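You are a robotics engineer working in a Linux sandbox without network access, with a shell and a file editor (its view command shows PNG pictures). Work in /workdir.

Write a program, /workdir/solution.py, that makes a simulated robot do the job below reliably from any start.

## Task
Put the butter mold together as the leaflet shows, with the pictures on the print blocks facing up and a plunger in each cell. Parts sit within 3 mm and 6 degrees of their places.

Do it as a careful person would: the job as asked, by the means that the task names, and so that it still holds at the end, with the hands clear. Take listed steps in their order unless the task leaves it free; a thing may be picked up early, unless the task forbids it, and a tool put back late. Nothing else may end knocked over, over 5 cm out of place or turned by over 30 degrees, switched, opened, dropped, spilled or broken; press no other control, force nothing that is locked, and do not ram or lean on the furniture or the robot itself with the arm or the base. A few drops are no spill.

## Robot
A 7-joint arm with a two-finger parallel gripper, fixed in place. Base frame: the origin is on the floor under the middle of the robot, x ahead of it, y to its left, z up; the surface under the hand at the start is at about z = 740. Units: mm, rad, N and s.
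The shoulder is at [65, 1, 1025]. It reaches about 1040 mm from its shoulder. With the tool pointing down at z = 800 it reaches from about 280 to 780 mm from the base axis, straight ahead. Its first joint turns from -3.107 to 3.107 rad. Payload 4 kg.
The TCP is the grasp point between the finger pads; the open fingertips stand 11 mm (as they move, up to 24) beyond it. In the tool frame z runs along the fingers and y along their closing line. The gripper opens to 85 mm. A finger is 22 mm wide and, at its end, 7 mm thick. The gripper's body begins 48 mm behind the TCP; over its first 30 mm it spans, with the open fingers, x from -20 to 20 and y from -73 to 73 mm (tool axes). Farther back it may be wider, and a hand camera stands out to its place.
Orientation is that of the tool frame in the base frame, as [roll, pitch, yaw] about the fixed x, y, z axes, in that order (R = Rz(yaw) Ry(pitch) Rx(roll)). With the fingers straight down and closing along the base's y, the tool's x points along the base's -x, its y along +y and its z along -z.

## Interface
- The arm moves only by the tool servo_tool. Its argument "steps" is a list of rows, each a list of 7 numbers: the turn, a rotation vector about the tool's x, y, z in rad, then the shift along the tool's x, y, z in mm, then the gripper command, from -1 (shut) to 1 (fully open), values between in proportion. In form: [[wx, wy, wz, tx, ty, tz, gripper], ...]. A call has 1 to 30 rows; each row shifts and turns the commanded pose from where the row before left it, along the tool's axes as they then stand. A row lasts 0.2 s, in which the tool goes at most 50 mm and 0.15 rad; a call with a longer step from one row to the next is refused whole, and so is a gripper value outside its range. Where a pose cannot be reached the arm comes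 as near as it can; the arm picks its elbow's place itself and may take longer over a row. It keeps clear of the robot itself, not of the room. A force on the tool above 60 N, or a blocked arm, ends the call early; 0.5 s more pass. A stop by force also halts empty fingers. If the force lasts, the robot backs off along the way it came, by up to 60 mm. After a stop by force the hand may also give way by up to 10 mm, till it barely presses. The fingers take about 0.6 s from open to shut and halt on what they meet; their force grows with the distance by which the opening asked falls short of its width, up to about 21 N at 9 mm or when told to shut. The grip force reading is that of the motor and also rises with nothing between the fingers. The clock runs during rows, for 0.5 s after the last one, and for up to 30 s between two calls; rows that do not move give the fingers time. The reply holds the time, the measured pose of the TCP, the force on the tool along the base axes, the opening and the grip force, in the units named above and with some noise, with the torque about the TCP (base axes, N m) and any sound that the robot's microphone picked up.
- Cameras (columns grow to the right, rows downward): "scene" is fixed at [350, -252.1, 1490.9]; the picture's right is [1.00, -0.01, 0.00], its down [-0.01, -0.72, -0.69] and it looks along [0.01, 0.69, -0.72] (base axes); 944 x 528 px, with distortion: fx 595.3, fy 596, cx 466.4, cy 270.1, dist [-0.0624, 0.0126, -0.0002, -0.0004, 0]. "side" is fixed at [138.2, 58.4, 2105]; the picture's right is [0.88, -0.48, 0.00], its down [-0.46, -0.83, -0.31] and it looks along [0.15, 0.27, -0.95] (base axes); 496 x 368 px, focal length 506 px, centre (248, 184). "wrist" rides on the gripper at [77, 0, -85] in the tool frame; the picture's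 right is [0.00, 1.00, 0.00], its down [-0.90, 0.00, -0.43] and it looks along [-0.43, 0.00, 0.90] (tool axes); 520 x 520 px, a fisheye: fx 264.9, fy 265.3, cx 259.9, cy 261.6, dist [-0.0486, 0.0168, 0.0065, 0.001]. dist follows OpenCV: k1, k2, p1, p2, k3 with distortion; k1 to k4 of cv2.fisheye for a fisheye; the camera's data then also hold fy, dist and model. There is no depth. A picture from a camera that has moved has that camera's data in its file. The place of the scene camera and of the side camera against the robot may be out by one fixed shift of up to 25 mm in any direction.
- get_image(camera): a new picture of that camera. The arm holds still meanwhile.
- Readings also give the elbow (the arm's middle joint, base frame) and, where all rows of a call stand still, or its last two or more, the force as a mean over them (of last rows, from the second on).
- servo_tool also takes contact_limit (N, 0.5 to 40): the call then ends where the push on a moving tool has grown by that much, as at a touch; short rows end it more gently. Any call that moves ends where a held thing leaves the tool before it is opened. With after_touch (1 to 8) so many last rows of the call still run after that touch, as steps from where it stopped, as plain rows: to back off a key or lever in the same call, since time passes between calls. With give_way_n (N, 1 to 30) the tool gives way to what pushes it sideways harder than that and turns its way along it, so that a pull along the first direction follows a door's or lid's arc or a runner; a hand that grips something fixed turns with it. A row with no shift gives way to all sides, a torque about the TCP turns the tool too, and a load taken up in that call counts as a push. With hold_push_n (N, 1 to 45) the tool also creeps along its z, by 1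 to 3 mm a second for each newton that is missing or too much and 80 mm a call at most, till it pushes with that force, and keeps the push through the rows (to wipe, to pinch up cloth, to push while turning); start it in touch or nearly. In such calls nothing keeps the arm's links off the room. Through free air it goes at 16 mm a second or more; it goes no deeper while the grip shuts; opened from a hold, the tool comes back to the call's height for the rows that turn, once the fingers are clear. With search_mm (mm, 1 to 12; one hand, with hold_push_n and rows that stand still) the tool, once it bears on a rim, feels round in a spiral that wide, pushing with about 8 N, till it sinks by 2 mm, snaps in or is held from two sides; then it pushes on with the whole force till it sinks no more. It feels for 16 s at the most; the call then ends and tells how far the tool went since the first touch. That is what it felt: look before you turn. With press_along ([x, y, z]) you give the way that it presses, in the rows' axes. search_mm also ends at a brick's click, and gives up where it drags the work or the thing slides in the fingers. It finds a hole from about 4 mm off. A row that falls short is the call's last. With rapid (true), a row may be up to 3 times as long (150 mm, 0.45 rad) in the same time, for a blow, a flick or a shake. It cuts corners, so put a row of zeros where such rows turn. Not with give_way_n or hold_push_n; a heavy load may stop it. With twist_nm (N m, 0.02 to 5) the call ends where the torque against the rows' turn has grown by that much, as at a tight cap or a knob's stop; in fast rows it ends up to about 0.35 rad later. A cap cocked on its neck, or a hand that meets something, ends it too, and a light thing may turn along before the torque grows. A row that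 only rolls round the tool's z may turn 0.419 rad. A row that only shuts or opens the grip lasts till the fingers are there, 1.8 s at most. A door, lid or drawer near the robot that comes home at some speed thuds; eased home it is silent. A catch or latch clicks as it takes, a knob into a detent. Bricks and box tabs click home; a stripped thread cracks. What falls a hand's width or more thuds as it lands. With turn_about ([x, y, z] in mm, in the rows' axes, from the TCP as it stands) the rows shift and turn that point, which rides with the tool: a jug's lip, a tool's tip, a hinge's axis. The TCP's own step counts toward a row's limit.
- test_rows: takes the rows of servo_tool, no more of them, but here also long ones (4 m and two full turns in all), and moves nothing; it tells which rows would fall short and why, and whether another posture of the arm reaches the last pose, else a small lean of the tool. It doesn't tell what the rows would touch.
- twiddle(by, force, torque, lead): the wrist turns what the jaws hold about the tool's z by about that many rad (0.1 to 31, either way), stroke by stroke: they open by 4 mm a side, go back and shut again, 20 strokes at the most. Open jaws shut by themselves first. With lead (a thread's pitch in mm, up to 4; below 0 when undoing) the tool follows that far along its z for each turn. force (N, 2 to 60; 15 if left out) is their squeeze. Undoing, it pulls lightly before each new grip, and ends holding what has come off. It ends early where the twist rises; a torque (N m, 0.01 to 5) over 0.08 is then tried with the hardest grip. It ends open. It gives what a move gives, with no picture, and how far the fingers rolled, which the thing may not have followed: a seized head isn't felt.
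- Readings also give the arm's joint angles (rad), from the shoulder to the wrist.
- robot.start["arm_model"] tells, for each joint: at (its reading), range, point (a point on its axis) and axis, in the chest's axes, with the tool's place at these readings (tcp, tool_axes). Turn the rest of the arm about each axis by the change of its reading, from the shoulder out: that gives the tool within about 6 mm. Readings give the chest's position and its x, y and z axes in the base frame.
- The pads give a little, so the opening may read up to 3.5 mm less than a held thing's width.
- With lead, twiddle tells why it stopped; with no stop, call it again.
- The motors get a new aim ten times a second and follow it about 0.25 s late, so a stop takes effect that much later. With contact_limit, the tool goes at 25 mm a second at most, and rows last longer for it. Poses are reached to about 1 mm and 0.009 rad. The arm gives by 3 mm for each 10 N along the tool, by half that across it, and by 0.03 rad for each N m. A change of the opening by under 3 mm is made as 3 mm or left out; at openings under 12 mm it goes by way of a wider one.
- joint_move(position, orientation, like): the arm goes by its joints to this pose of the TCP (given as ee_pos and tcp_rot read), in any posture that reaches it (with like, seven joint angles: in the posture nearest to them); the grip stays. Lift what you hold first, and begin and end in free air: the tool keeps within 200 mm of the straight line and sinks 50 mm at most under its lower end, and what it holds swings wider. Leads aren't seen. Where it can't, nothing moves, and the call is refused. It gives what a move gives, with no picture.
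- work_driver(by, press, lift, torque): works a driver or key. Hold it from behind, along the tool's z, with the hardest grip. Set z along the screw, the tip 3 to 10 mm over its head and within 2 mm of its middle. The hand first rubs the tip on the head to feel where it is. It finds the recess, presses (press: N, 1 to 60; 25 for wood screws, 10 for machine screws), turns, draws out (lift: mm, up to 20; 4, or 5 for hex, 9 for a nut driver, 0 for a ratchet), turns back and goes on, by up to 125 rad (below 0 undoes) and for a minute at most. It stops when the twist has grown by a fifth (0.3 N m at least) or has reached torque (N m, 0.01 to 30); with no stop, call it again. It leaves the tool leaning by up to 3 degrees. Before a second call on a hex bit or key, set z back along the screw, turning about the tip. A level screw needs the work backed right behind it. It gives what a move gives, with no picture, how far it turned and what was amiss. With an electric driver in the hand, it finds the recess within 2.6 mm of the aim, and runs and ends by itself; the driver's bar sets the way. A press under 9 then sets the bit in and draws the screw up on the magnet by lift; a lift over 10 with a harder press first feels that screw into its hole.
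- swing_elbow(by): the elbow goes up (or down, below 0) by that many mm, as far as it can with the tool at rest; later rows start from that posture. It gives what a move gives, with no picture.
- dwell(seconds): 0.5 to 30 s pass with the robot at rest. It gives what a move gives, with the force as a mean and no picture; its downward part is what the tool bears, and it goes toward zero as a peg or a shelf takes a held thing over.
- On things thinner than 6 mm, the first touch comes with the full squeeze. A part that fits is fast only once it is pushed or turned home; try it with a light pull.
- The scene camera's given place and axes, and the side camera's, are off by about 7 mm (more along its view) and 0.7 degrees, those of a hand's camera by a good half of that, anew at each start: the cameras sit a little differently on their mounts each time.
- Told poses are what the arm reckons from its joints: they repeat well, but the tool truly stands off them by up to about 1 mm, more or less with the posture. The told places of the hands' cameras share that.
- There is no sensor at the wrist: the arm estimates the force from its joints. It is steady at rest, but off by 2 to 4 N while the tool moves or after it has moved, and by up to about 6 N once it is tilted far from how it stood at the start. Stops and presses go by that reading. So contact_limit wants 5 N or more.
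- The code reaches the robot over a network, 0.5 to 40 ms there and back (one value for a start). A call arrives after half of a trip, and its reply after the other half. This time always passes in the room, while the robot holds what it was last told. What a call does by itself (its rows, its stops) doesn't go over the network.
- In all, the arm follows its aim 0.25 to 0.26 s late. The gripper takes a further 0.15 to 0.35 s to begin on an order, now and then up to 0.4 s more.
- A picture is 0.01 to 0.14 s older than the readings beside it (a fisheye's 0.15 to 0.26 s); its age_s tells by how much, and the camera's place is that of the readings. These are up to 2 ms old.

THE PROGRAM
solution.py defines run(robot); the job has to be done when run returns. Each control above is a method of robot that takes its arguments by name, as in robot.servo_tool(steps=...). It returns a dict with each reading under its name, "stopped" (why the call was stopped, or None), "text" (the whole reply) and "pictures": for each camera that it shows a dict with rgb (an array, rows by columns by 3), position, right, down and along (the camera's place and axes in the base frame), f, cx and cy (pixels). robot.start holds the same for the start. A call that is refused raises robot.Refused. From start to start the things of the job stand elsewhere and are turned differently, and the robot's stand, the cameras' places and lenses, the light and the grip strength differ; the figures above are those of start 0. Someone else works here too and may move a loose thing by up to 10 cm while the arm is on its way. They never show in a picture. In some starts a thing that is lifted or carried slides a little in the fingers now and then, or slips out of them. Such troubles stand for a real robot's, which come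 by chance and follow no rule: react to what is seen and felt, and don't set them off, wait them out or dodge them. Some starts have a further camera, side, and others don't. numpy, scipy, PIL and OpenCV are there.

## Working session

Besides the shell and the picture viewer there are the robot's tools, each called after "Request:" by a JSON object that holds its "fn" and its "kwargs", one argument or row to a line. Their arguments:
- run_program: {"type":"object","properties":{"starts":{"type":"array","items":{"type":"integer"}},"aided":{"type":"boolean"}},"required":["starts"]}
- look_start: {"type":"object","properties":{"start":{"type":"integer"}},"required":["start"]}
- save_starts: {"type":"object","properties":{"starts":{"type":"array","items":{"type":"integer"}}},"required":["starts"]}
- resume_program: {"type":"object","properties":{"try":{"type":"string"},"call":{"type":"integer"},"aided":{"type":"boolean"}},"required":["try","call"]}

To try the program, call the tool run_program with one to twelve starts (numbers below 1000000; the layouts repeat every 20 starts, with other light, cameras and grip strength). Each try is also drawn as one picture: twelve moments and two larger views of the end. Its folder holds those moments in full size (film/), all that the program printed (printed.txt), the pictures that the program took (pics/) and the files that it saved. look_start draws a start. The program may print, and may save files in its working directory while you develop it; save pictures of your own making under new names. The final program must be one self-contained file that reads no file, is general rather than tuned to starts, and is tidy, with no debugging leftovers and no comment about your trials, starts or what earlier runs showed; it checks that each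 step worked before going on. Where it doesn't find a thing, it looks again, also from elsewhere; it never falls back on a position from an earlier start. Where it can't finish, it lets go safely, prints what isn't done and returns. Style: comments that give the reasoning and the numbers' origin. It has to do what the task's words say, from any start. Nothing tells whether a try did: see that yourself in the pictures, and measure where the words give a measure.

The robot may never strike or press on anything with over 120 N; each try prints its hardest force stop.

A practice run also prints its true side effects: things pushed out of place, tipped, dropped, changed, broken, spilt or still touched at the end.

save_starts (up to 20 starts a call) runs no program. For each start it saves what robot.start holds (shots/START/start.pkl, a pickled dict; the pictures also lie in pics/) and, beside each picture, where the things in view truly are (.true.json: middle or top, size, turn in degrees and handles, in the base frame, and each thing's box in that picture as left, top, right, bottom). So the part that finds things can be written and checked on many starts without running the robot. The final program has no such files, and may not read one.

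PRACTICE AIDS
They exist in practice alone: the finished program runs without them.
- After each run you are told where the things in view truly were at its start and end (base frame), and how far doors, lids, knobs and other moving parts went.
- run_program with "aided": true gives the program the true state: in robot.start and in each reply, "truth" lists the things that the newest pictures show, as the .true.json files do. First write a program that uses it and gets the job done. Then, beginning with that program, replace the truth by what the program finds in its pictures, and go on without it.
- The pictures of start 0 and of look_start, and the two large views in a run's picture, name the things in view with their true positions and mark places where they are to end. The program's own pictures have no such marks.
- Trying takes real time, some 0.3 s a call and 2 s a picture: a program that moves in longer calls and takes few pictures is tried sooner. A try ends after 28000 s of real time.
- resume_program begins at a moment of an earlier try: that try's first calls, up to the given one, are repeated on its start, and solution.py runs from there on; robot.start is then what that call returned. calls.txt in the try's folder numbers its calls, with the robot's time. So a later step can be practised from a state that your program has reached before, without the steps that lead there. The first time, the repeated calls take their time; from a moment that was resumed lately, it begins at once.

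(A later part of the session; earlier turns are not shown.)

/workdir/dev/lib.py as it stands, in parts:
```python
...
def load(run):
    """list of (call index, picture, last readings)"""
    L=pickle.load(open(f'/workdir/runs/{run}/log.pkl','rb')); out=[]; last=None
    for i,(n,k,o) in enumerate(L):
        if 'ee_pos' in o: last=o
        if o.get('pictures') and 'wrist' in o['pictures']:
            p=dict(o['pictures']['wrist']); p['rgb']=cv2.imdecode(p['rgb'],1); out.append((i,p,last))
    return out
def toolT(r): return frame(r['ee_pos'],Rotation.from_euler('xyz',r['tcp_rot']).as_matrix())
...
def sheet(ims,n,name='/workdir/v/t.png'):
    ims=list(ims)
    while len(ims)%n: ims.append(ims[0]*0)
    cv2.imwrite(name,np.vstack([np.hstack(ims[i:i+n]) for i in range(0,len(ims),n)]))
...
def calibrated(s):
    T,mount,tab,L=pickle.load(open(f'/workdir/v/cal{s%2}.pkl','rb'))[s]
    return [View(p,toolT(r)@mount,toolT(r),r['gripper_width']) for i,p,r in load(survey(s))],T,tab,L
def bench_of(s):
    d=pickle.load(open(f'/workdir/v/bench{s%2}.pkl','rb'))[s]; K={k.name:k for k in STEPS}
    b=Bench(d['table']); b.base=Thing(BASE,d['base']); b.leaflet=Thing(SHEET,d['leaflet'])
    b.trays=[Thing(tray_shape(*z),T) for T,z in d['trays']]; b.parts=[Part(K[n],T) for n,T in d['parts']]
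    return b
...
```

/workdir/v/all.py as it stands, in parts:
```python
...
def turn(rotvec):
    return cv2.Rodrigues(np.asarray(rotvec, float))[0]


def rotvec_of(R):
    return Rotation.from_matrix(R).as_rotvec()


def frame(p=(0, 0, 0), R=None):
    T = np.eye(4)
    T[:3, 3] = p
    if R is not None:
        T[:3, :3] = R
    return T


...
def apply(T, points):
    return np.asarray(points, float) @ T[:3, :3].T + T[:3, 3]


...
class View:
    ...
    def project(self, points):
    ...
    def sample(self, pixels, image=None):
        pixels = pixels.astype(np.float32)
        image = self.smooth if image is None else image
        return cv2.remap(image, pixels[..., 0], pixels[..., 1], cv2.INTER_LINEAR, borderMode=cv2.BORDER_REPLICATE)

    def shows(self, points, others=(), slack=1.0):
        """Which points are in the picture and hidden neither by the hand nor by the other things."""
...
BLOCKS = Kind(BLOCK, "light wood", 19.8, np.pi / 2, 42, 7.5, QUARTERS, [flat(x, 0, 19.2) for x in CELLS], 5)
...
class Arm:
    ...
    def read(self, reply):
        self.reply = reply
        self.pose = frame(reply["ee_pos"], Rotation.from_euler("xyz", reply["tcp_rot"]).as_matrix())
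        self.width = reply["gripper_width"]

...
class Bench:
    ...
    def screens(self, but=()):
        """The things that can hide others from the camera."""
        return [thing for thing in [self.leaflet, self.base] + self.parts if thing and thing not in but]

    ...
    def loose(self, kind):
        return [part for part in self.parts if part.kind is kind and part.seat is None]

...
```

```bash
cd /workdir && cat src/60_job.py dev/footer.py dev/lib.py dev/build.sh dev/calls.py dev/pics.py
```

```text
# ---------------------------------------------------------------- the job

class Job:
    def __init__(self, robot):
        self.robot, self.arm = robot, Arm(robot)
        self.bench = Bench(TABLE_HEIGHT)
        self.mount = MOUNT
        # The part between the fingers, its grip, and its pose in the tool frame.
        self.held = self.grip = self.in_hand = None

    # ---- moving and looking

    def look(self):
        picture = self.robot.get_image(camera="wrist")["pictures"]["wrist"]
        return View(picture, self.arm.pose @ self.mount, self.arm.pose, self.arm.width)

    def travel(self, goal):
        load = Thing(self.held.shape, self.in_hand) if self.held else None
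        route = plan_route(self.arm, self.arm.aim, goal, self.arm.width, self.bench.obstacles(but=[self.held]), load)
        if route is None:
            raise Unfinished("there is no safe way for the hand")
        stop = self.arm.move(*route)
        if stop:
            print("   travel stop:", stop, self.arm.reply["joint angles"])  #DBG
        return stop

    def look_at(self, target, height, swing=0.0, lean=0.0, back=0.0):
        """A view with the TCP this high over the table and back from the target, the camera turned by swing.

        The hand stays nearer to the robot, or higher, where reach or room ask for it.
        """
        bearing = self.arm.bearing(target)
        outward, heading = (np.array([np.cos(a), np.sin(a), 0]) for a in (bearing, bearing + swing))
        for higher, nearer in sorted(itertools.product(range(0, 200, 30), range(-200, 400, 15)),
                                     key=lambda step: step[0] + abs(step[1])):
            p = np.r_[target[:2], self.bench.table + height + higher] - back * heading - nearer * outward
            T = hand_pose(p, self.arm.bearing(p) + swing, lean)
            if self.arm.reaches(T) and clearance(T, self.arm.width, self.bench.obstacles()) > 20:
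                self.travel(T)
                return self.look()
        raise Unfinished("there is no place to look from")

    # ---- finding things

    def overview(self, bearing):
        """Three views from above the leaflet's top (270 mm), which together show a metre of the table."""
        views = []
        for b in bearing + np.array([0, -0.45, 0.45]):
            self.travel(self.high_pose(b))
            views.append(self.look())
        return views

    def high_pose(self, bearing):
        p = self.arm.shoulder + 430 * np.array([np.cos(bearing), np.sin(bearing), 0])
        return hand_pose((p[0], p[1], self.bench.table + 350), bearing, 0.35)

    def find_bench(self):
        """Finds base, leaflet and trays, and the wrist camera's true mount."""
        arm, bench = self.arm, self.bench
        # The scene camera is aimed at the work, so the search begins where its axis meets the table.
        scene = self.robot.start["pictures"]["scene"]
        eye, along = np.array(scene["position"]), np.array(scene["along"])
        first = arm.bearing(eye + along * (bench.table - eye[2]) / along[2])
        arm.move(shifted(arm.pose, max(bench.table + 350 - arm.pose[2, 3], 0) * UP))
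        arm.unfold(self.high_pose(first))
        for bearing in first + np.array([0, 0.3, -0.3, 0.7, -0.7]):
            views = self.overview(bearing)
            centre = arm.shoulder + 560 * np.array([np.cos(bearing), np.sin(bearing), 0])
            bench.learn_colour(views, centre)
            T = bench.spot_base(views, centre)
            if T is None:
                continue
            bench.base = Thing(BASE, T)
            if not bench.find_leaflet(views, T[:3, 3], arm.bearing(T[:3, 3])):
                continue
            # Turns and leans of the hand tell the mount's error apart from the base's place.
            close = [self.look_at(T[:3, 3], *pose) for pose in (
                (160, -2.6, 0, 40), (150, -1.3, -0.25, 80), (140, -1.3, 0.45, -20), (100, 0.4, 0, 20),
                (140, 1.3, 0.45, -20), (160, 2.6, 0, 40), (200, 0, 0, 40))]
            self.mount, bench.base.T = calibrate(BASE, T, views + close)
            bench.table = bench.base.T[2, 3]
            print("base", bench.base.T[:3, 3], np.degrees(yaw_of(bench.base.T)), "mount", self.mount[:3, 3] - MOUNT[:3, 3], np.array([agreement(BASE, bench.base.T, [view], ()) for view in close]))  #DBG
            if (min(agreement(BASE, bench.base.T, [view], ()) for view in close) > 0.7
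                    and bench.find_leaflet(views + close[-1:], T[:3, 3], arm.bearing(T[:3, 3]))
                    and bench.find_trays(views, T[:3, 3])):
                return
        raise Unfinished("the base, the leaflet or a tray was not found")

    def survey(self, centre, half=330):
        """Looks round a place from four sides and takes in the missing parts there."""
        views = [self.look_at(centre, *pose) for pose in (
            (220, 0, 0.25, 60), (210, 1.4), (210, 0, 0, 90), (210, -1.4))]
        self.bench.find_parts(views, centre, half)

    def find_all_parts(self):
        for tray in self.bench.trays:
            self.survey(tray.T[:3, 3])
        print("missing", [self.bench.missing(kind) for kind in STEPS])  #DBG

    # ---- taking

    def refit(self, part, views):
        """Measures a standing part anew. Returns whether it is still about where it was."""
        others = self.bench.screens(but=[part])
        T = snap(part.shape, part.T, views, others, 4, 4 / part.shape.half.max())
        T, agreed = fit(part.shape, T, views, others, (3, 3, 1 if len(views) > 1 else 0.3, 0.003, 0.003, 0.05))
        print("   refit", parts_of(inverse(part.T) @ T) * MR, round(agreed, 2))  #DBG
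        if agreed > 0.55:
            part.T = T
        return agreed > 0.55

    def take(self, part, grip):
        arm, kind = self.arm, part.kind
        rise = pick_rise(kind)
        arm.set_opening(kind.width + PICK_ROOM)
        self.travel(shifted(part.T @ grip.tool, rise * UP))
        above = self.look()
        if not self.refit(part, [above]):
            return False
        hold = part.T @ grip.tool
        arm.move(shifted(hold, (rise - 20) * UP))
        if arm.press(hold, 8) or not self.refit(part, [above, self.look()]):
            arm.move(shifted(arm.aim, rise * UP))
            return False
        if np.linalg.norm((part.T @ grip.tool - arm.pose)[:3, 3]) > 1:
            arm.move(part.T @ grip.tool)
        # The pads square the part up across the closing line; along it, it stays as it stood.
        offset = parts_of(inverse(arm.pose @ inverse(grip.tool) @ grip.pads) @ part.T @ grip.pads)
        print("   offset", offset * MR)  #DBG
        offset *= (1, 0, 1, 0, 1, bool(kind.shape.peg))
        arm.set_opening(0)
        print("   width", arm.width, arm.reply["grip_force"], arm.reply["force"])  #DBG
        if not kind.width - 4.5 < arm.width < kind.width + 2:
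            arm.set_opening(kind.width + PICK_ROOM)
            arm.move(shifted(arm.aim, rise * UP))
            return False
        self.held, self.grip = part, grip
        self.in_hand = stepped(inverse(grip.tool) @ grip.pads, offset) @ inverse(grip.pads)
        arm.move(shifted(arm.aim, 20 * UP), speed=0.4)
        return True

    # ---- putting in

    def measure_in_hand(self, view):
        """Measures how the part sits between the pads. It can slide along them, but not across."""
        part, pads = self.held, self.grip.pads
        before = view.tool @ self.in_hand
        doubt = (1.0, 0.3, 1.5, 0.004, 0.02, 0.03 if part.shape.peg else 0.004)
        T, agreed = fit(part.shape, before, [view], self.bench.screens(but=[part]), doubt, pivot=pads,
                        spreads=(4, 2.5, 1.5, 1.0, 0.8))
        print("   in hand", parts_of(inverse(before @ pads) @ T @ pads) * MR, round(agreed, 2), "width", self.arm.width)  #DBG
        self.in_hand = inverse(view.tool) @ T
        return agreed > 0.5

    def check_base(self, view):
        bench = self.bench
        others = bench.screens(but=[bench.base, self.held])
        if self.held:
            others.append(Thing(self.held.shape, view.tool @ self.in_hand))
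        T, agreed = fit(BASE, bench.base.T, [view], others, (1, 1, 0.01, 1e-4, 1e-4, 0.005))
        print("   base", parts_of(inverse(bench.base.T) @ T) * MR, round(agreed, 2))  #DBG
        return agreed > 0.5

    def insert(self, index, symmetry):
        arm, bench, part = self.arm, self.bench, self.held
        kind = part.kind
        for attempt in range(4):
            seat = bench.seat_pose(kind, index) @ symmetry
            hover = shifted(seat @ inverse(self.in_hand), (kind.entry + HOVER) * UP)
            self.travel(hover) if attempt == 0 else arm.move(hover)
            view = self.look()
            self.measure_in_hand(view)
            self.check_base(view)
            goal = seat @ inverse(self.in_hand)
            if kind is BOARDS:
                # A board passes the blocks, which may stand out a little, 2 mm further out.
                outward = -2 * seat[:3, 1]
                arm.move(shifted(goal, outward + (kind.entry + 3) * UP))
                arm.press(shifted(goal, outward + 12 * UP), 8)
                arm.move(shifted(goal, 11 * UP))
            else:
                arm.move(shifted(goal, (kind.entry + 3) * UP))
            print("   before", parts_of(inverse(seat) @ arm.pose @ self.in_hand) * MR)  #DBG
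            stop = arm.press(shifted(goal, -3 * UP), 8)
            miss = parts_of(inverse(seat) @ arm.pose @ self.in_hand)
            print("   after ", miss * MR, stop, np.array(arm.reply["force"]))  #DBG
            if miss[2] < 2:
                break
        else:
            raise Unfinished("a %s does not go in" % kind.name)
        part.T, part.seat = seat, index
        arm.set_opening(kind.width + RELEASE_ROOM)
        self.held = None
        arm.move(shifted(arm.aim, (kind.shape.height - kind.tips + 35) * UP), speed=0.5)
        view = self.look()
        T, agreed = fit(part.shape, part.T, [view], bench.screens(but=[part]), (2, 2, 0.2, 0.002, 0.002, 0.03))
        print("   placed", parts_of(inverse(bench.base.T @ kind.seats[index] @ symmetry) @ T) * MR, round(agreed, 2))  #DBG
        part.T = T

    def do_step(self, kind):
        bench = self.bench
        for _ in range(len(kind.seats) + 2):
            free = [i for i in range(len(kind.seats)) if i not in bench.seated(kind)]
            if not free:
                return
            turns = [flat(0, 0, 0, yaw) for yaw in np.arange(0, 6.28, kind.period)]
            goals = [((i, R), bench.seat_pose(kind, i) @ R) for i in free for R in turns]
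            plan = plan_transfer(self.arm, bench, bench.loose(kind), goals)
            if plan is None:
                raise Unfinished("no hold")
            part, grip, (name, _) = plan
            print(kind.name, "to", name[0], "lean", grip.lean, "heading", round(grip.heading, 2), "t", self.arm.reply["time"], "call", len(REC.log))  #DBG
            if self.take(part, grip):
                self.insert(*name)


TABLE_HEIGHT = 740.0
MR = np.array([1, 1, 1, 1000, 1000, 1000])  #DBG


def run(robot):
    job = Job(robot)
    try:
        job.find_bench()
        job.find_all_parts()
        for kind in STEPS:
            job.do_step(kind)
    except Unfinished as reason:
        print("Not done:", reason)


# ======== development only: record every call
import pickle as _pk, time as _tm, traceback as _tb
_run = run
class _Rec:
    def __init__(s, r): s._r = r; s.start = r.start; s.Refused = r.Refused; s.log = [("start", {}, s._pack(r.start))]
    def _pack(s, o):
        o = dict(o)
        if o.get("pictures"):
            o["pictures"] = {c: {**p, "rgb": cv2.imencode(".png", p["rgb"])[1]} for c, p in o["pictures"].items()}
        return o
    def __getattr__(s, n):
        f = getattr(s._r, n)
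        def g(**k):
            o = f(**k); s.log.append((n, k, s._pack(o))); return o
        return g
REC = None
def run(robot):
    global REC
    REC = _Rec(robot); t = _tm.time(); c = _tm.process_time()
    np.set_printoptions(precision=1, suppress=True, linewidth=200)
    import contextlib
    try:
        with open("dbg.txt", "w") as f, contextlib.redirect_stdout(f): _run(REC)
    finally:
        print("".join(open("dbg.txt").readlines()[-2:]))
        _pk.dump(REC.log, open("log.pkl", "wb"))
        open("time.txt", "w").write("%.0f s real, %.0f s cpu\n" % (_tm.time() - t, _tm.process_time() - c))
import glob,pickle,sys,os
_src=''.join(open(f).read() for f in sorted(glob.glob('/workdir/src/*.py')))
exec(compile(_src,'/workdir/v/all.py','exec'))
open('/workdir/v/all.py','w').write(_src)
np.set_printoptions(precision=2,suppress=True,linewidth=200)
def load(run):
    """list of (call index, picture, last readings)"""
    L=pickle.load(open(f'/workdir/runs/{run}/log.pkl','rb')); out=[]; last=None
    for i,(n,k,o) in enumerate(L):
        if 'ee_pos' in o: last=o
        if o.get('pictures') and 'wrist' in o['pictures']:
            p=dict(o['pictures']['wrist']); p['rgb']=cv2.imdecode(p['rgb'],1); out.append((i,p,last))
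    return out
def toolT(r): return frame(r['ee_pos'],Rotation.from_euler('xyz',r['tcp_rot']).as_matrix())
def camT(p):
    U,_,V=np.linalg.svd(np.array([p['right'],p['down'],p['along']],float).T); return frame(p['position'],U@V)
import json
def truth(s):
    T={}
    for f in glob.glob(f'/workdir/shots/{s%20}/pics/*.true.json'):
        for t in json.load(open(f))['things']: T[(t['name'],tuple(t['centre']))]=t
    return [(t['name'].split()[-1],flat(t['centre'][0],t['centre'][1],t['foot_top_z'][0],np.radians(t['yaw']))) for t in T.values()]
def draw(view,items,others=(),k=3,crop=None):
    im=cv2.resize(view.rgb[:,:,::-1],None,fx=k,fy=k,interpolation=cv2.INTER_CUBIC); P=[]
    for i,(sh,T) in enumerate(items):
        e=Edges(sh,T,view,list(others)+[x for j,x in enumerate(items) if j!=i],3)
        for p,c in zip(e.pixels,e.crowded):
            cv2.circle(im,tuple(np.rint(((p+.5)*k-.5)*16).astype(int)),16,(255,255,0) if c else (255,0,255),-1,cv2.LINE_AA,4); P.append(p)
    if crop and P:
        c=(np.min(P,0)+np.max(P,0))/2*k; im=cv2.getRectSubPix(im,(crop,crop),tuple(np.rint(c)))
    return im
def sheet(ims,n,name='/workdir/v/t.png'):
    ims=list(ims)
    while len(ims)%n: ims.append(ims[0]*0)
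    cv2.imwrite(name,np.vstack([np.hstack(ims[i:i+n]) for i in range(0,len(ims),n)]))
S={s.name:s for s in (BASE,BOARD,DIVIDER,BLOCK,CLAMP,PLUNGER)}
def survey(s):
    return [os.path.basename(d) for d in glob.glob(f'/workdir/runs/00[67]_start{s}')][0]
def calibrated(s):
    T,mount,tab,L=pickle.load(open(f'/workdir/v/cal{s%2}.pkl','rb'))[s]
    return [View(p,toolT(r)@mount,toolT(r),r['gripper_width']) for i,p,r in load(survey(s))],T,tab,L
def bench_of(s):
    d=pickle.load(open(f'/workdir/v/bench{s%2}.pkl','rb'))[s]; K={k.name:k for k in STEPS}
    b=Bench(d['table']); b.base=Thing(BASE,d['base']); b.leaflet=Thing(SHEET,d['leaflet'])
    b.trays=[Thing(tray_shape(*z),T) for T,z in d['trays']]; b.parts=[Part(K[n],T) for n,T in d['parts']]
    return b
class FakeRobot:
    def __init__(s,k): s.start=pickle.load(open(f'/workdir/shots/{k}/start.pkl','rb'))
def draw(view,items,others=(),k=3,crop=None):
    im=cv2.resize(view.rgb[:,:,::-1],None,fx=k,fy=k,interpolation=cv2.INTER_CUBIC); P=[]
    for i,(sh,T) in enumerate(items):
        e=Edges(sh,T,view,list(others)+[Thing(*x) for j,x in enumerate(items) if j!=i],3)
        for p,c in zip(e.pixels,e.crowded):
            cv2.circle(im,tuple(np.rint(((p+.5)*k-.5)*16).astype(int)),16,(255,255,0) if c else (255,0,255),-1,cv2.LINE_AA,4); P.append(p)
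    if crop and P:
        c=(np.min(P,0)+np.max(P,0))/2*k; im=cv2.getRectSubPix(im,(crop,crop),tuple(np.rint(c)))
    return im
def views_of(run,mount):
    return {i:View(p,toolT(r)@mount,toolT(r),r['gripper_width']) for i,p,r in load(run)}
#!/bin/sh
cd /workdir && cat src/*.py dev/footer.py > solution.py && python3 -m py_compile solution.py
exec(open('/workdir/dev/lib.py').read())
L=pickle.load(open(f'/workdir/runs/{sys.argv[1]}/log.pkl','rb'))
for i in range(int(sys.argv[2]),min(len(L),int(sys.argv[3])+1)):
    n,k,o=L[i]
    if 'ee_pos' in o: print(i,n,len(k.get('steps',[])),{a:b for a,b in k.items() if a!='steps'},'t',o['time'],o['ee_pos'],'w',o['gripper_width'],'F',o['force'],(o['stopped'] or '')[:50])
    else: print(i,n)
exec(open('/workdir/dev/lib.py').read())
L=pickle.load(open(f'/workdir/runs/{sys.argv[1]}/log.pkl','rb')); ims=[]; k=float(sys.argv[2])
for i in map(int,sys.argv[3:]):
    while L[i][0]!='get_image': i+=1
    im=cv2.resize(cv2.imdecode(list(L[i][2]['pictures'].values())[0]['rgb'],1)[:,:,::-1],None,fx=k,fy=k,interpolation=cv2.INTER_CUBIC); cv2.putText(im,str(i),(5,25),0,0.8,(255,255,255),2); ims.append(im)
sheet(ims,min(len(ims),max(1,int(1700/520/k))))
```

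View /workdir/start0/pics/000_scene.png

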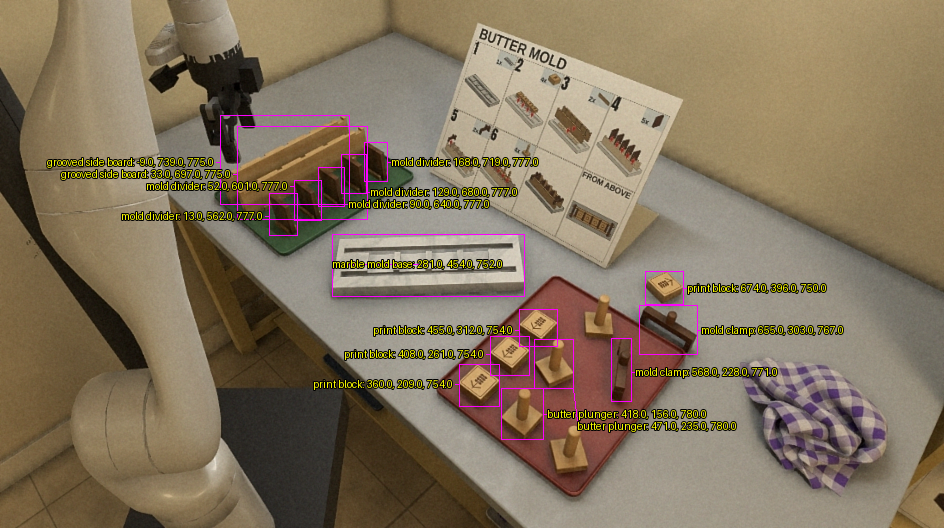

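```bash
cd /workdir && ls runs | head -80; ls runs/008_start4; cat runs/008_start4/dbg.txt
```

```text
002_start0
003_start0
004_start0
005_start0
005_start12
005_start5
006_start1
006_start10
006_start11
006_start2
006_start3
006_start4
006_start6
006_start7
006_start8
006_start9
007_start0
007_start12
007_start13
007_start14
007_start15
007_start16
007_start17
007_start18
007_start19
007_start5
008_start4
calls.txt
dbg.txt
film
film.png
log.pkl
pics
printed.txt
solution.py
time.txt
base [561.2 -31.6 739. ] 90.32136164349932 mount [-2.4  0.4  8. ] [1. 1. 1. 1. 1. 1. 1.]
missing [0, 0, 0, 0, 0]
block to 0 lean 0 heading 1.57 t 113.1 call 40
   refit [ 0.   0.5 -0.  -0.4 -0.   4.5] 0.8
   refit [-0.  -0.2 -0.4 -0.6  0.   1.2] 0.73
   offset [ 1.5 -0.9 -1.9  0.5 -5.   1.1]
   width 42.5 22.9 [-0.4, 0.6, 0.6]
   in hand [-0.5 -0.  -0.5  0.1  1.2  0.1] 0.85 width 42.5
   base [-0.   0.  -0.   0.   0.   0.2] 0.99
   before [-0.5 -1.3  8.4 -5.2  0.5  1.7]
   after  [-0.8 -0.9 -0.7 -1.2 -1.5 -0.3] None [ 0.7 -0.3  3. ]
   placed [-0.6 -0.5 -0.   0.  -0.   5.4] 0.79
block to 1 lean 0 heading 1.57 t 144.9 call 57
   refit [ 0.1  0.5 -0.  -0.3 -0.  -5.2] 0.79
   refit [ 0.  -0.3 -0.4 -0.2  0.  -3.2] 0.77
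   offset [ 1.  -1.4 -1.4 -0.7 -2.  -0.5]
   width 42.8 22.7 [-1.0, -0.1, -0.6]
   in hand [-0.1 -0.1 -0.8 -0.1  3.6 -0.3] 0.85 width 42.8
   base [ 0.1 -0.1 -0.   0.   0.   0.2] 0.99
   before [-1.2 -1.5  8.3 -6.6 -1.7  1.3]
   after  [-0.6 -1.2 -0.8 -5.6 -1.6  1.3] None [-0.6  0.3  3.1]
   placed [-0.6 -0.5  0.  -0.1  0.   2.4] 0.97
block to 3 lean 0 heading 0.0 t 164.7 call 73
   refit [ 1.1 -0.  -0.1  0.  -0.  11.3] 0.97
   refit [-0.4 -0.2 -0.8  0.   0.9 -3.8] 0.95
   offset [ 1.5  0.9 -2.1  5.1 -0.8  0.8]
   width 42.5 23.0 [0.9, 0.2, -0.5]
   in hand [ 0.3  0.  -0.6  0.5  5.   0.8] 0.93 width 42.5
   base [ 0.2  0.  -0.  -0.   0.   0.5] 0.99
   before [-1.2  0.6  7.8 -1.1  7.2  0.4]
   after  [-1.2  0.7 -1.3 -3.1  6.2  0.4] None [-1.2 -0.3  2.1]
   placed [-0.4  0.4  0.  -0.  -0.   6.2] 0.73
block to 2 lean 0 heading 0.0 t 186.8 call 89
   refit [ 0.1 -0.1 -0.   0.  -0.4  5. ] 0.91
   refit [-0.4 -0.1 -0.7 -0.  -0.8 -4.8] 0.86
   offset [ 1.5  1.  -1.4  4.3  1.  -2.9]
   width 42.5 23.5 [-0.4, -1.2, 0.0]
   in hand [ -0.8  -0.1  -0.8  -0.1 -26.   -0.4] 0.9 width 42.5
   base [-0.2 -0.1 -0.   0.   0.  -0.8] 0.98
   before [-1.4  1.6  8.6 -0.7  3.  -3.8]
   after  [-0.9  1.3 -1.5  0.3  1.  -4.8] None [-0.4 -1.3  2.3]
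   placed [ 0.5  0.1  0.  -0.   0.1 -5.3] 0.64
board to 1 lean 0 heading 0.0 t 210.9 call 105
   refit [-0.1 -0.3 -0.  -0.1  0.2 -0.2] 0.98
   refit [ 0.1  0.   0.  -0.2  0.3  0.4] 0.96
   offset [0.9 0.5 2.2 7.5 0.4 1.1]
   width 12.1 22.4 [0.1, 0.2, -0.2]
   travel stop: stopped in row 4: the held thing left the tool; the commanded pose is now the measured one [0.531, 0.742, -0.387, 1.328, 0.281, 1.121, -0.894]
   in hand [-0.  -0.  -0.   0.   0.5 -0.4] 0.01 width 0.0
   base [-0.3  1.1  0.  -0.  -0.   3.5] 0.66
   before [-0.2  0.1 10.5  0.6  0.8  4.8]
   after  [ 0.2 -0.1 -3.1  0.6  0.8  4.8] None [ 1.1 -0.1 -0.5]
   placed [-0.1  0.2 -0.  -0.   0.  -2.9] 0.43
board to 0 lean 0 heading 0.0 t 238.8 call 123
   refit [ 0.2 -0.5 -0.   0.1  0.1  0.1] 0.95
   refit [ 0.2  0.1 -0.3  0.2  0.6  0.7] 0.97
   offset [-0.1 -0.4  0.3  0.8  2.2 -1.5]
   width 12.1 22.7 [0.3, 0.6, 0.3]
   in hand [ 0.2 -0.1  0.  -0.2 -3.3 -2.1] 0.86 width 12.1
   base [ 0.   0.1 -0.  -0.   0.   0.2] 0.94
   before [ 0.1  0.3 10.6 -1.8 -1.1 -2.5]
   after  [ 0.  -0.2 -1.5 -1.8 -1.1 -2.5] None [ 0.2 -0.1  2.3]
   placed [-0.4 -0.1 -0.   0.1 -0.  -1.2] 0.88
divider to 0 lean 0 heading 1.57 t 266.5 call 140
   refit [ 1.3 -0.8  0.  -0.   0.  31.1] 0.75
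   refit [ 0.  -0.   0.3 -0.1  0.2 -0.4] 0.69
   offset [-0.3  0.2  0.8  3.1  3.9 -0.6]
   width 9.9 23.1 [0.1, 0.2, 0.5]
   in hand [ 0.5 -0.1  0.  -0.1 -4.5 -0.2] 0.78 width 9.9
   base [-0.1  0.   0.  -0.  -0.   0.4] 1.0
   before [-0.9  0.3 56.4  6.6 -0.8 -6.5]
   after  [-0.9 -0.   7.5  6.6  1.4 -4.5] stopped in row 20: the force on the tool changed by as much as was asked; the commanded pose now lies on the row's line, as far along as the tool got [-0.4  2.   1.2]
   in hand [ 0.3 -0.1 -0.1 -0.  -0.7 -0.3] 0.8 width 9.9
   base [ 0.   0.   0.  -0.  -0.   0.3] 1.0
   before [ 0.5  0.1 56.1 -5.8 -0.6  1.2]
   after  [ 0.2  0.1  7.5 -5.8 -0.6  1.2] stopped in row 20: the force on the tool changed by as much as was asked; the commanded pose now lies on the row's line, as far along as the tool got [ 0.  -0.5  0.1]
   in hand [ 0.3  0.  -0.3 -0.2 -1.1  0.2] 0.79 width 9.9
   base [ 0.1  0.2  0.   0.  -0.   0.2] 1.0
   before [ 0.1 -0.  56.8 -0.7 -2.   2.4]
   after  [ 0.4 -1.1  7.1 -0.7 -2.   2.4] stopped in row 20: the force on the tool changed by as much as was asked; the commanded pose now lies on the row's line, as far along as the tool got [0.4 1.4 0.8]
   in hand [ 0.3  0.  -0.3  0.9 -4.1  0.1] 0.89 width 9.9
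   base [ 0.1  0.2  0.   0.  -0.   0.5] 1.0
   before [-0.5  0.9 56.4  4.4  4.1  2.5]
   after  [-0.6  0.6  6.8  3.4  4.1  2.5] stopped in row 21: the force on the tool changed by as much as was asked; the commanded pose now lies on the row's line, as far along as the tool got [-1.5  0.   0.2]
Not done: a divider does not go in
```

```bash
cd /workdir && export OMP_NUM_THREADS=1 OPENBLAS_NUM_THREADS=1 && cat > dev/aims.py <<'E'
exec(open('/workdir/dev/lib.py').read())
L=pickle.load(open(f'/workdir/runs/{sys.argv[1]}/log.pkl','rb'))
aim=toolT(L[0][2])
for i,(n,k,o) in enumerate(L):
    if 'ee_pos' not in o: continue
    P=toolT(o)
    if n=='servo_tool':
        for r in k['steps']: aim=aim@frame(r[3:6],turn(r[:3]))
    if int(sys.argv[2])<=i<=int(sys.argv[3]): print(i,n[:5],len(k.get('steps',[])),k.get('contact_limit',''),'aim',aim[:3,3],'got',P[:3,3],'err',(P-aim)[:3,3],rotvec_of(P[:3,:3]@aim[:3,:3].T)*1000,(o['stopped'] or '')[:20])
    if n!='servo_tool' or o['stopped']: aim=P
E
python3 dev/aims.py 008_start4 38 135
```

```text
38 servo 17  aim [ 477.74 -337.07  948.97] got [ 476.9 -337.3  950.7] err [-0.84 -0.23  1.73] [-2.52 -0.42 -2.09] 
40 servo 1  aim [ 477.74 -337.07  948.97] got [ 476.8 -337.3  950.7] err [-0.94 -0.23  1.73] [-2.52 -0.42 -2.09] 
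41 servo 30  aim [ 500.46 -274.82  832.21] got [ 498.9 -276.6  833.5] err [-1.56 -1.78  1.29] [-8.1  -2.43 -4.3 ] 
42 servo 11  aim [ 504.01 -265.08  813.96] got [ 502.8 -266.5  815.5] err [-1.21 -1.42  1.54] [-5.99 -0.57 -3.45] 
44 servo 3  aim [ 504.01 -264.53  793.96] got [ 502.4 -266.   795.2] err [-1.61 -1.47  1.24] [-5.56 -0.51  0.02] 
45 servo 8 8 aim [ 504.01 -264.53  773.66] got [ 503.1 -266.   774.8] err [-0.91 -1.47  1.14] [-5.56 -0.51  0.02] 
47 servo 3  aim [ 503.97 -264.66  773.26] got [ 503.1 -266.1  775.1] err [-0.87 -1.44  1.84] [-4.99 -0.49 -1.17] 
48 servo 1  aim [ 503.97 -264.66  773.26] got [ 503.3 -266.2  774.7] err [-0.67 -1.54  1.44] [-4.99 -0.49 -1.17] 
49 servo 4  aim [ 503.97 -264.66  793.26] got [ 503.3 -265.9  794.3] err [-0.67 -1.24  1.04] [-4.99 -0.49 -1.17] 
50 servo 10  aim [ 561.68 -114.    804.84] got [ 560.6 -115.6  804.8] err [-1.08 -1.6  -0.04] [-4.01  0.38  1.59] 
52 servo 3  aim [ 561.66 -113.53  798.32] got [ 561.2 -114.7  798.7] err [-0.46 -1.17  0.38] [-5.19  0.49  1.68] 
53 servo 5 8 aim [ 561.66 -113.53  787.32] got [ 560.8 -114.4  789.6] err [-0.86 -0.87  2.28] [-1.18 -1.49 -0.31] 
54 servo 1  aim [ 561.66 -113.53  787.32] got [ 560.8 -114.4  789.6] err [-0.86 -0.87  2.28] [-1.17 -3.49 -0.3 ] 
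55 servo 5  aim [ 561.66 -113.53  834.62] got [ 561.1 -114.8  835. ] err [-0.56 -1.27  0.38] [-6.2   1.67  1.67] 
57 servo 1  aim [ 561.66 -113.53  834.62] got [ 561.1 -114.8  834.9] err [-0.56 -1.27  0.28] [-6.2   1.67  1.67] 
58 servo 9  aim [ 434.15 -264.97  813.26] got [ 432.8 -266.1  814.5] err [-1.35 -1.13  1.24] [-2.66  2.8   1.12] 
60 servo 3  aim [ 434.23 -264.44  793.26] got [ 433.2 -264.9  794.6] err [-1.03 -0.46  1.34] [-2.29  2.77 -2.64] 
61 servo 8 8 aim [ 434.23 -264.44  772.96] got [ 432.9 -265.8  774.9] err [-1.33 -1.36  1.94] [-2.29  2.77 -2.64] 
63 servo 3  aim [ 434.22 -264.7   772.53] got [ 432.8 -265.7  773.9] err [-1.42 -1.    1.37] [-2.03  0.69  0.53] 
64 servo 1  aim [ 434.22 -264.7   772.53] got [ 432.9 -265.7  774.1] err [-1.32 -1.    1.57] [-2.03  0.69  0.53] 
65 servo 4  aim [ 434.22 -264.7   792.53] got [ 432.8 -265.5  793.9] err [-1.42 -0.8   1.37] [-2.03  0.69  0.53] 
66 servo 12  aim [561.37 -59.57 804.34] got [560.6 -60.4 804.9] err [-0.77 -0.83  0.56] [-2.94 -1.61  1.6 ] 
68 servo 3  aim [561.25 -59.56 798.13] got [560.  -60.9 798.4] err [-1.25 -1.34  0.27] [-6.56 -1.69  1.26] 
69 servo 5 8 aim [561.25 -59.56 787.13] got [560.6 -60.6 789.3] err [-0.65 -1.04  2.17] [-5.56 -1.68  1.25] 
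70 servo 1  aim [561.25 -59.56 787.13] got [560.6 -60.9 787.7] err [-0.65 -1.34  0.57] [-5.54 -3.69  3.26] 
71 servo 5  aim [561.25 -59.56 834.43] got [560.  -60.2 835.1] err [-1.25 -0.64  0.67] [-5.56 -1.68  1.25] 
73 servo 1  aim [561.25 -59.56 834.43] got [560.  -60.2 835.1] err [-1.25 -0.64  0.67] [-5.56 -1.68  1.25] 
74 servo 16  aim [ 651.17 -264.44  809.95] got [ 649.6 -265.8  811.4] err [-1.57 -1.36  1.45] [-5.33  1.54 -1.3 ] 
76 servo 3  aim [ 652.19 -264.01  789.85] got [ 651.1 -265.1  791.9] err [-1.09 -1.09  2.05] [-6.22  1.04 -4.63] 
77 servo 8 8 aim [ 652.19 -264.01  769.55] got [ 650.9 -265.7  770.5] err [-1.29 -1.69  0.95] [-6.22  1.04 -4.63] 
79 servo 3  aim [ 651.94 -264.33  768.78] got [ 651.  -265.7  770.9] err [-0.94 -1.37  2.12] [-4.98 -1.53 -0.85] 
80 servo 1  aim [ 651.94 -264.33  768.78] got [ 650.8 -265.9  770.4] err [-1.14 -1.57  1.62] [-4.98 -1.53 -0.85] 
81 servo 4  aim [ 651.94 -264.33  788.78] got [ 650.7 -265.7  790.3] err [-1.24 -1.37  1.52] [-4.98 -1.53 -0.85] 
82 servo 17  aim [560.77  47.98 805.09] got [559.6  46.8 804.6] err [-1.17 -1.18 -0.49] [-1.17 -1.6  -0.4 ] 
84 servo 3  aim [560.77  47.57 798.72] got [560.1  46.6 798.5] err [-0.67 -0.97 -0.22] [-7.17 -1.17  0.39] 
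85 servo 5 8 aim [560.77  47.57 787.72] got [560.   46.6 789.4] err [-0.77 -0.97  1.68] [-6.16 -3.17  0.39] 
86 servo 1  aim [560.77  47.57 787.72] got [559.9  46.6 787.3] err [-0.87 -0.97 -0.42] [-6.16 -3.17  0.39] 
87 servo 5  aim [560.77  47.57 835.02] got [560.   47.1 835.2] err [-0.77 -0.47  0.18] [-6.16 -4.17  0.39] 
89 servo 1  aim [560.77  47.57 835.02] got [559.9  47.1 835. ] err [-0.87 -0.47 -0.02] [-6.16 -3.17  0.39] 
90 servo 19  aim [ 364.31 -264.82  813.24] got [ 362.5 -265.6  814.7] err [-1.81 -0.78  1.46] [-3.38 -2.21 -4.91] 
92 servo 3  aim [ 364.41 -264.9   793.19] got [ 362.6 -265.6  794.3] err [-1.81 -0.7   1.11] [-4.29 -1.83 -1.9 ] 
93 servo 8 8 aim [ 364.41 -264.9   772.89] got [ 362.4 -265.9  774.3] err [-2.01 -1.    1.41] [-4.29 -1.83 -1.9 ] 
95 servo 3  aim [ 364.01 -264.99  772.16] got [ 362.5 -265.9  773.6] err [-1.51 -0.91  1.44] [-4.21 -1.01  2.93] 
96 servo 1  aim [ 364.01 -264.99  772.16] got [ 362.5 -266.   773.7] err [-1.51 -1.01  1.54] [-4.22 -1.   -2.07] 
97 servo 4  aim [ 364.01 -264.99  792.16] got [ 361.8 -265.5  794.2] err [-2.21 -0.51  2.04] [-4.22 -1.   -3.07] 
98 servo 21  aim [561.07  -6.12 804.39] got [559.6  -7.4 804.4] err [-1.47 -1.28  0.01] [-4.99 -3.61 -4.4 ] 
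100 servo 3  aim [560.98  -4.84 798.26] got [559.4  -6.2 798.9] err [-1.58 -1.36  0.64] [-2.99 -0.74 -3.77] 
101 servo 5 8 aim [560.98  -4.84 787.26] got [559.7  -5.7 788.8] err [-1.28 -0.86  1.54] [-0.99  0.27 -4.8 ] 
102 servo 1  aim [560.98  -4.84 787.26] got [559.6  -5.9 787.9] err [-1.38 -1.06  0.64] [-0.99  0.27 -4.8 ] 
103 servo 5  aim [560.98  -4.84 834.56] got [559.   -5.4 835.2] err [-1.98 -0.56  0.64] [-0.99  0.27 -4.8 ] 
105 servo 1  aim [560.98  -4.84 834.56] got [559.   -5.4 835.3] err [-1.98 -0.56  0.74] [-0.99  0.27 -4.8 ] 
106 servo 19  aim [466.49 376.75 858.28] got [465.8 376.3 856.1] err [-0.69 -0.45 -2.18] [-7.86 -0.36 -0.85] 
108 servo 3  aim [466.38 376.45 838.27] got [466.1 375.6 836.7] err [-0.28 -0.85 -1.57] [-7.72 -0.55 -0.7 ] 
109 servo 14 8 aim [466.38 376.45 802.27] got [465.6 375.9 799.9] err [-0.78 -0.55 -2.37] [-7.72 -0.55  0.3 ] 
111 servo 3  aim [466.55 376.49 802.29] got [465.7 376.  800.1] err [-0.85 -0.49 -2.19] [-7.5  -0.82 -1.06] 
112 servo 1  aim [466.55 376.49 802.29] got [465.6 376.2 800.1] err [-0.95 -0.29 -2.19] [-5.5  -0.7   0.93] 
113 servo 4  aim [466.55 376.49 822.29] got [465.9 376.2 820.4] err [-0.65 -0.29 -1.89] [-8.5  -0.89 -1.06] 
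114 servo 25  aim [533.21 -30.87 844.29] got [466.8 375.1 893.5] err [-66.41 405.97  49.21] [   7.17   -3.14 1619.17] stopped in row 4: th
116 servo 20  aim [531.24 -30.88 837.31] got [531.4 -31.3 837. ] err [ 0.16 -0.42 -0.31] [ 0.82 -1.62  4.79] 
117 servo 6 8 aim [531.24 -30.88 823.31] got [531.3 -31.2 822.8] err [ 0.06 -0.32 -0.51] [ 0.81 -0.62  4.79] 
118 servo 3  aim [533.24 -30.87 822.31] got [533.3 -30.7 821.8] err [ 0.06  0.17 -0.51] [ 0.81 -0.62  4.79] 
119 servo 6 8 aim [533.24 -30.87 808.31] got [533.1 -31.1 808.2] err [-0.14 -0.23 -0.11] [ 0.81 -0.62  4.79] 
120 servo 1  aim [533.24 -30.87 808.31] got [533.1 -31.1 808.3] err [-0.14 -0.23 -0.01] [ 0.8   0.56 -4.21] 
121 servo 6  aim [533.24 -30.87 871.31] got [533.  -30.8 871.2] err [-0.24  0.07 -0.11] [ 0.8   0.56 -4.21] 
123 servo 1  aim [533.24 -30.87 871.31] got [532.9 -30.8 871.2] err [-0.34  0.07 -0.11] [ 0.8   0.56 -4.21] 
124 servo 20  aim [470.3  317.05 858.08] got [470.7 317.  857.9] err [ 0.4  -0.05 -0.18] [-2.62  2.34 -5.78] 
126 servo 3  aim [470.5  316.54 838.07] got [470.3 316.9 837.9] err [-0.2   0.36 -0.17] [-0.51 -1.66  2.17] 
127 servo 14 8 aim [470.5  316.54 802.07] got [470.8 317.1 801.4] err [ 0.3   0.56 -0.67] [-0.51 -1.66  2.17] 
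129 servo 1  aim [470.5  316.54 802.07] got [470.8 317.2 801.5] err [ 0.3   0.66 -0.57] [-0.51 -1.66  2.17] 
130 servo 4  aim [470.5  316.54 822.07] got [470.4 317.  821.2] err [-0.1   0.46 -0.87] [-0.51 -1.66  2.17] 
131 servo 23  aim [589.21 -31.31 846.14] got [589.1 -30.9 845.7] err [-0.11  0.41 -0.44] [-2.24 -1.6  -0.41] 
133 servo 3  aim [591.1  -31.46 839.1 ] got [590.7 -31.5 838.1] err [-0.4  -0.04 -1.  ] [ 1.05  0.43 -2.47] 
134 servo 6 8 aim [591.1  -31.46 825.1 ] got [590.5 -31.6 824.3] err [-0.6  -0.14 -0.8 ] [ 1.07 -1.75 -2.47] 
135 servo 3  aim [589.1  -31.47 824.1 ] got [588.7 -31.4 823.7] err [-0.4   0.07 -0.4 ] [ 1.07 -1.75 -2.47] 
```

```bash
cd /workdir && export OMP_NUM_THREADS=1 OPENBLAS_NUM_THREADS=1 && cat > /tmp/a.py <<'E'
exec(open('/workdir/dev/lib.py').read())
L=pickle.load(open(f'/workdir/runs/008_start4/log.pkl','rb')); ims=[]
for i in (43,46,51,56,132,150):
    while L[i][0]!='get_image': i+=1
    im=cv2.imdecode(list(L[i][2]['pictures'].values())[0]['rgb'],1)[:,:,::-1]
    im=cv2.resize(im[150:400,135:385],None,fx=2.2,fy=2.2,interpolation=cv2.INTER_CUBIC); cv2.putText(im,str(i),(5,25),0,0.8,(255,255,255),2); ims.append(im)
sheet(ims,3)
E
python3 /tmp/a.py
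```

```text
(no output)
```

View /workdir/v/t.png

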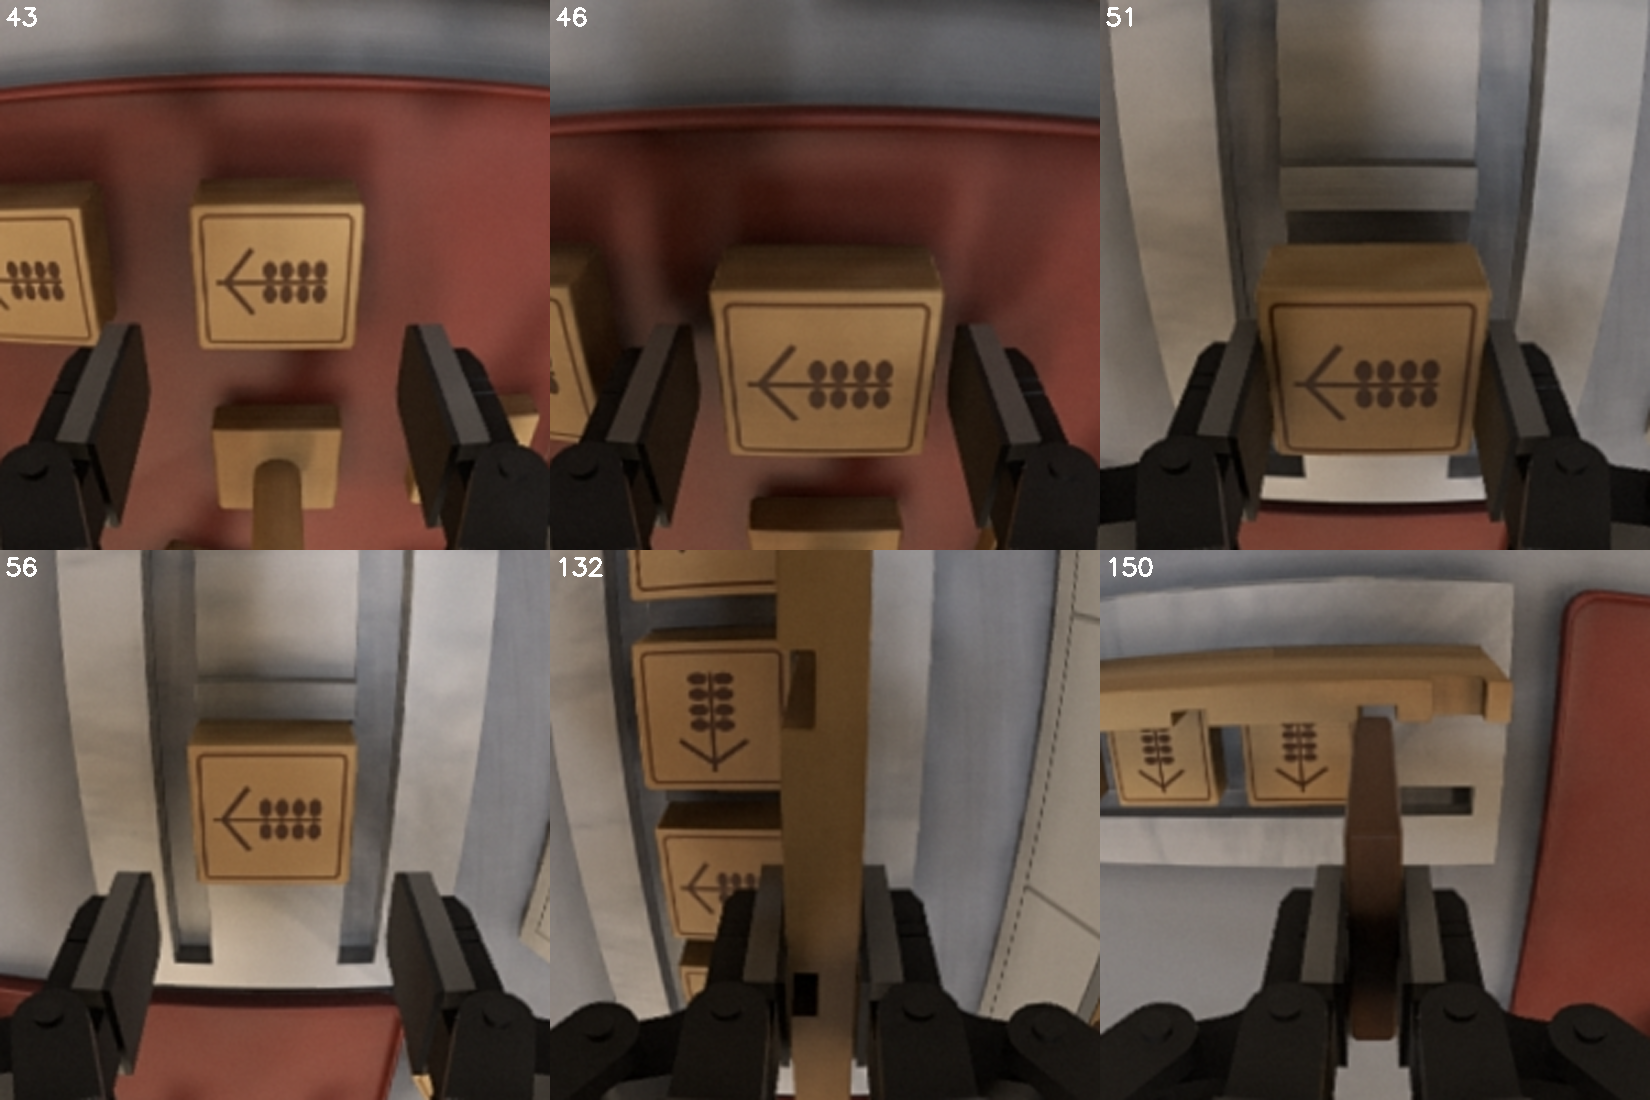

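```bash
cd /workdir && export OMP_NUM_THREADS=1 OPENBLAS_NUM_THREADS=1 && cat > /tmp/a.py <<'E'
exec(open('/workdir/dev/lib.py').read())
ims=[]
line=np.linspace(-25,25,100)
G=np.dstack([*np.meshgrid(line,-line),np.full((100,100),19.8)])
for s in range(20):
    V,T,tab,L=calibrated(s); b=bench_of(s)
    for p in b.loose(BLOCKS):
        c=apply(p.T,[(0,0,20)])
        vs=[v for v in V if v.shows(c,b.screens(but=[p]))[0]]
        v=min(vs,key=lambda v:np.linalg.norm(v.eye-c[0]))
        ims.append(v.sample(v.project(apply(p.T,G)),v.rgb)[:,:,::-1])
sheet(ims,16)
# leaflet
s=0;V,T,tab,L=calibrated(s); b=bench_of(s)
import glob
best=None
for run in ('005_start0',):
    pass
X,Z=np.meshgrid(np.linspace(-212,212,1400),np.linspace(308,0,1017)); G=np.dstack([X,0*X,Z])
c=apply(b.leaflet.T,[(0,0,150)])
v=min([v for v in V if v.shows(c)[0]],key=lambda v:np.linalg.norm(v.eye-c[0]))
cv2.imwrite('v/t2.png',v.sample(v.project(apply(b.leaflet.T,G)),v.rgb)[:,:,::-1])
E
python3 /tmp/a.py
```

```text
(no output)
```

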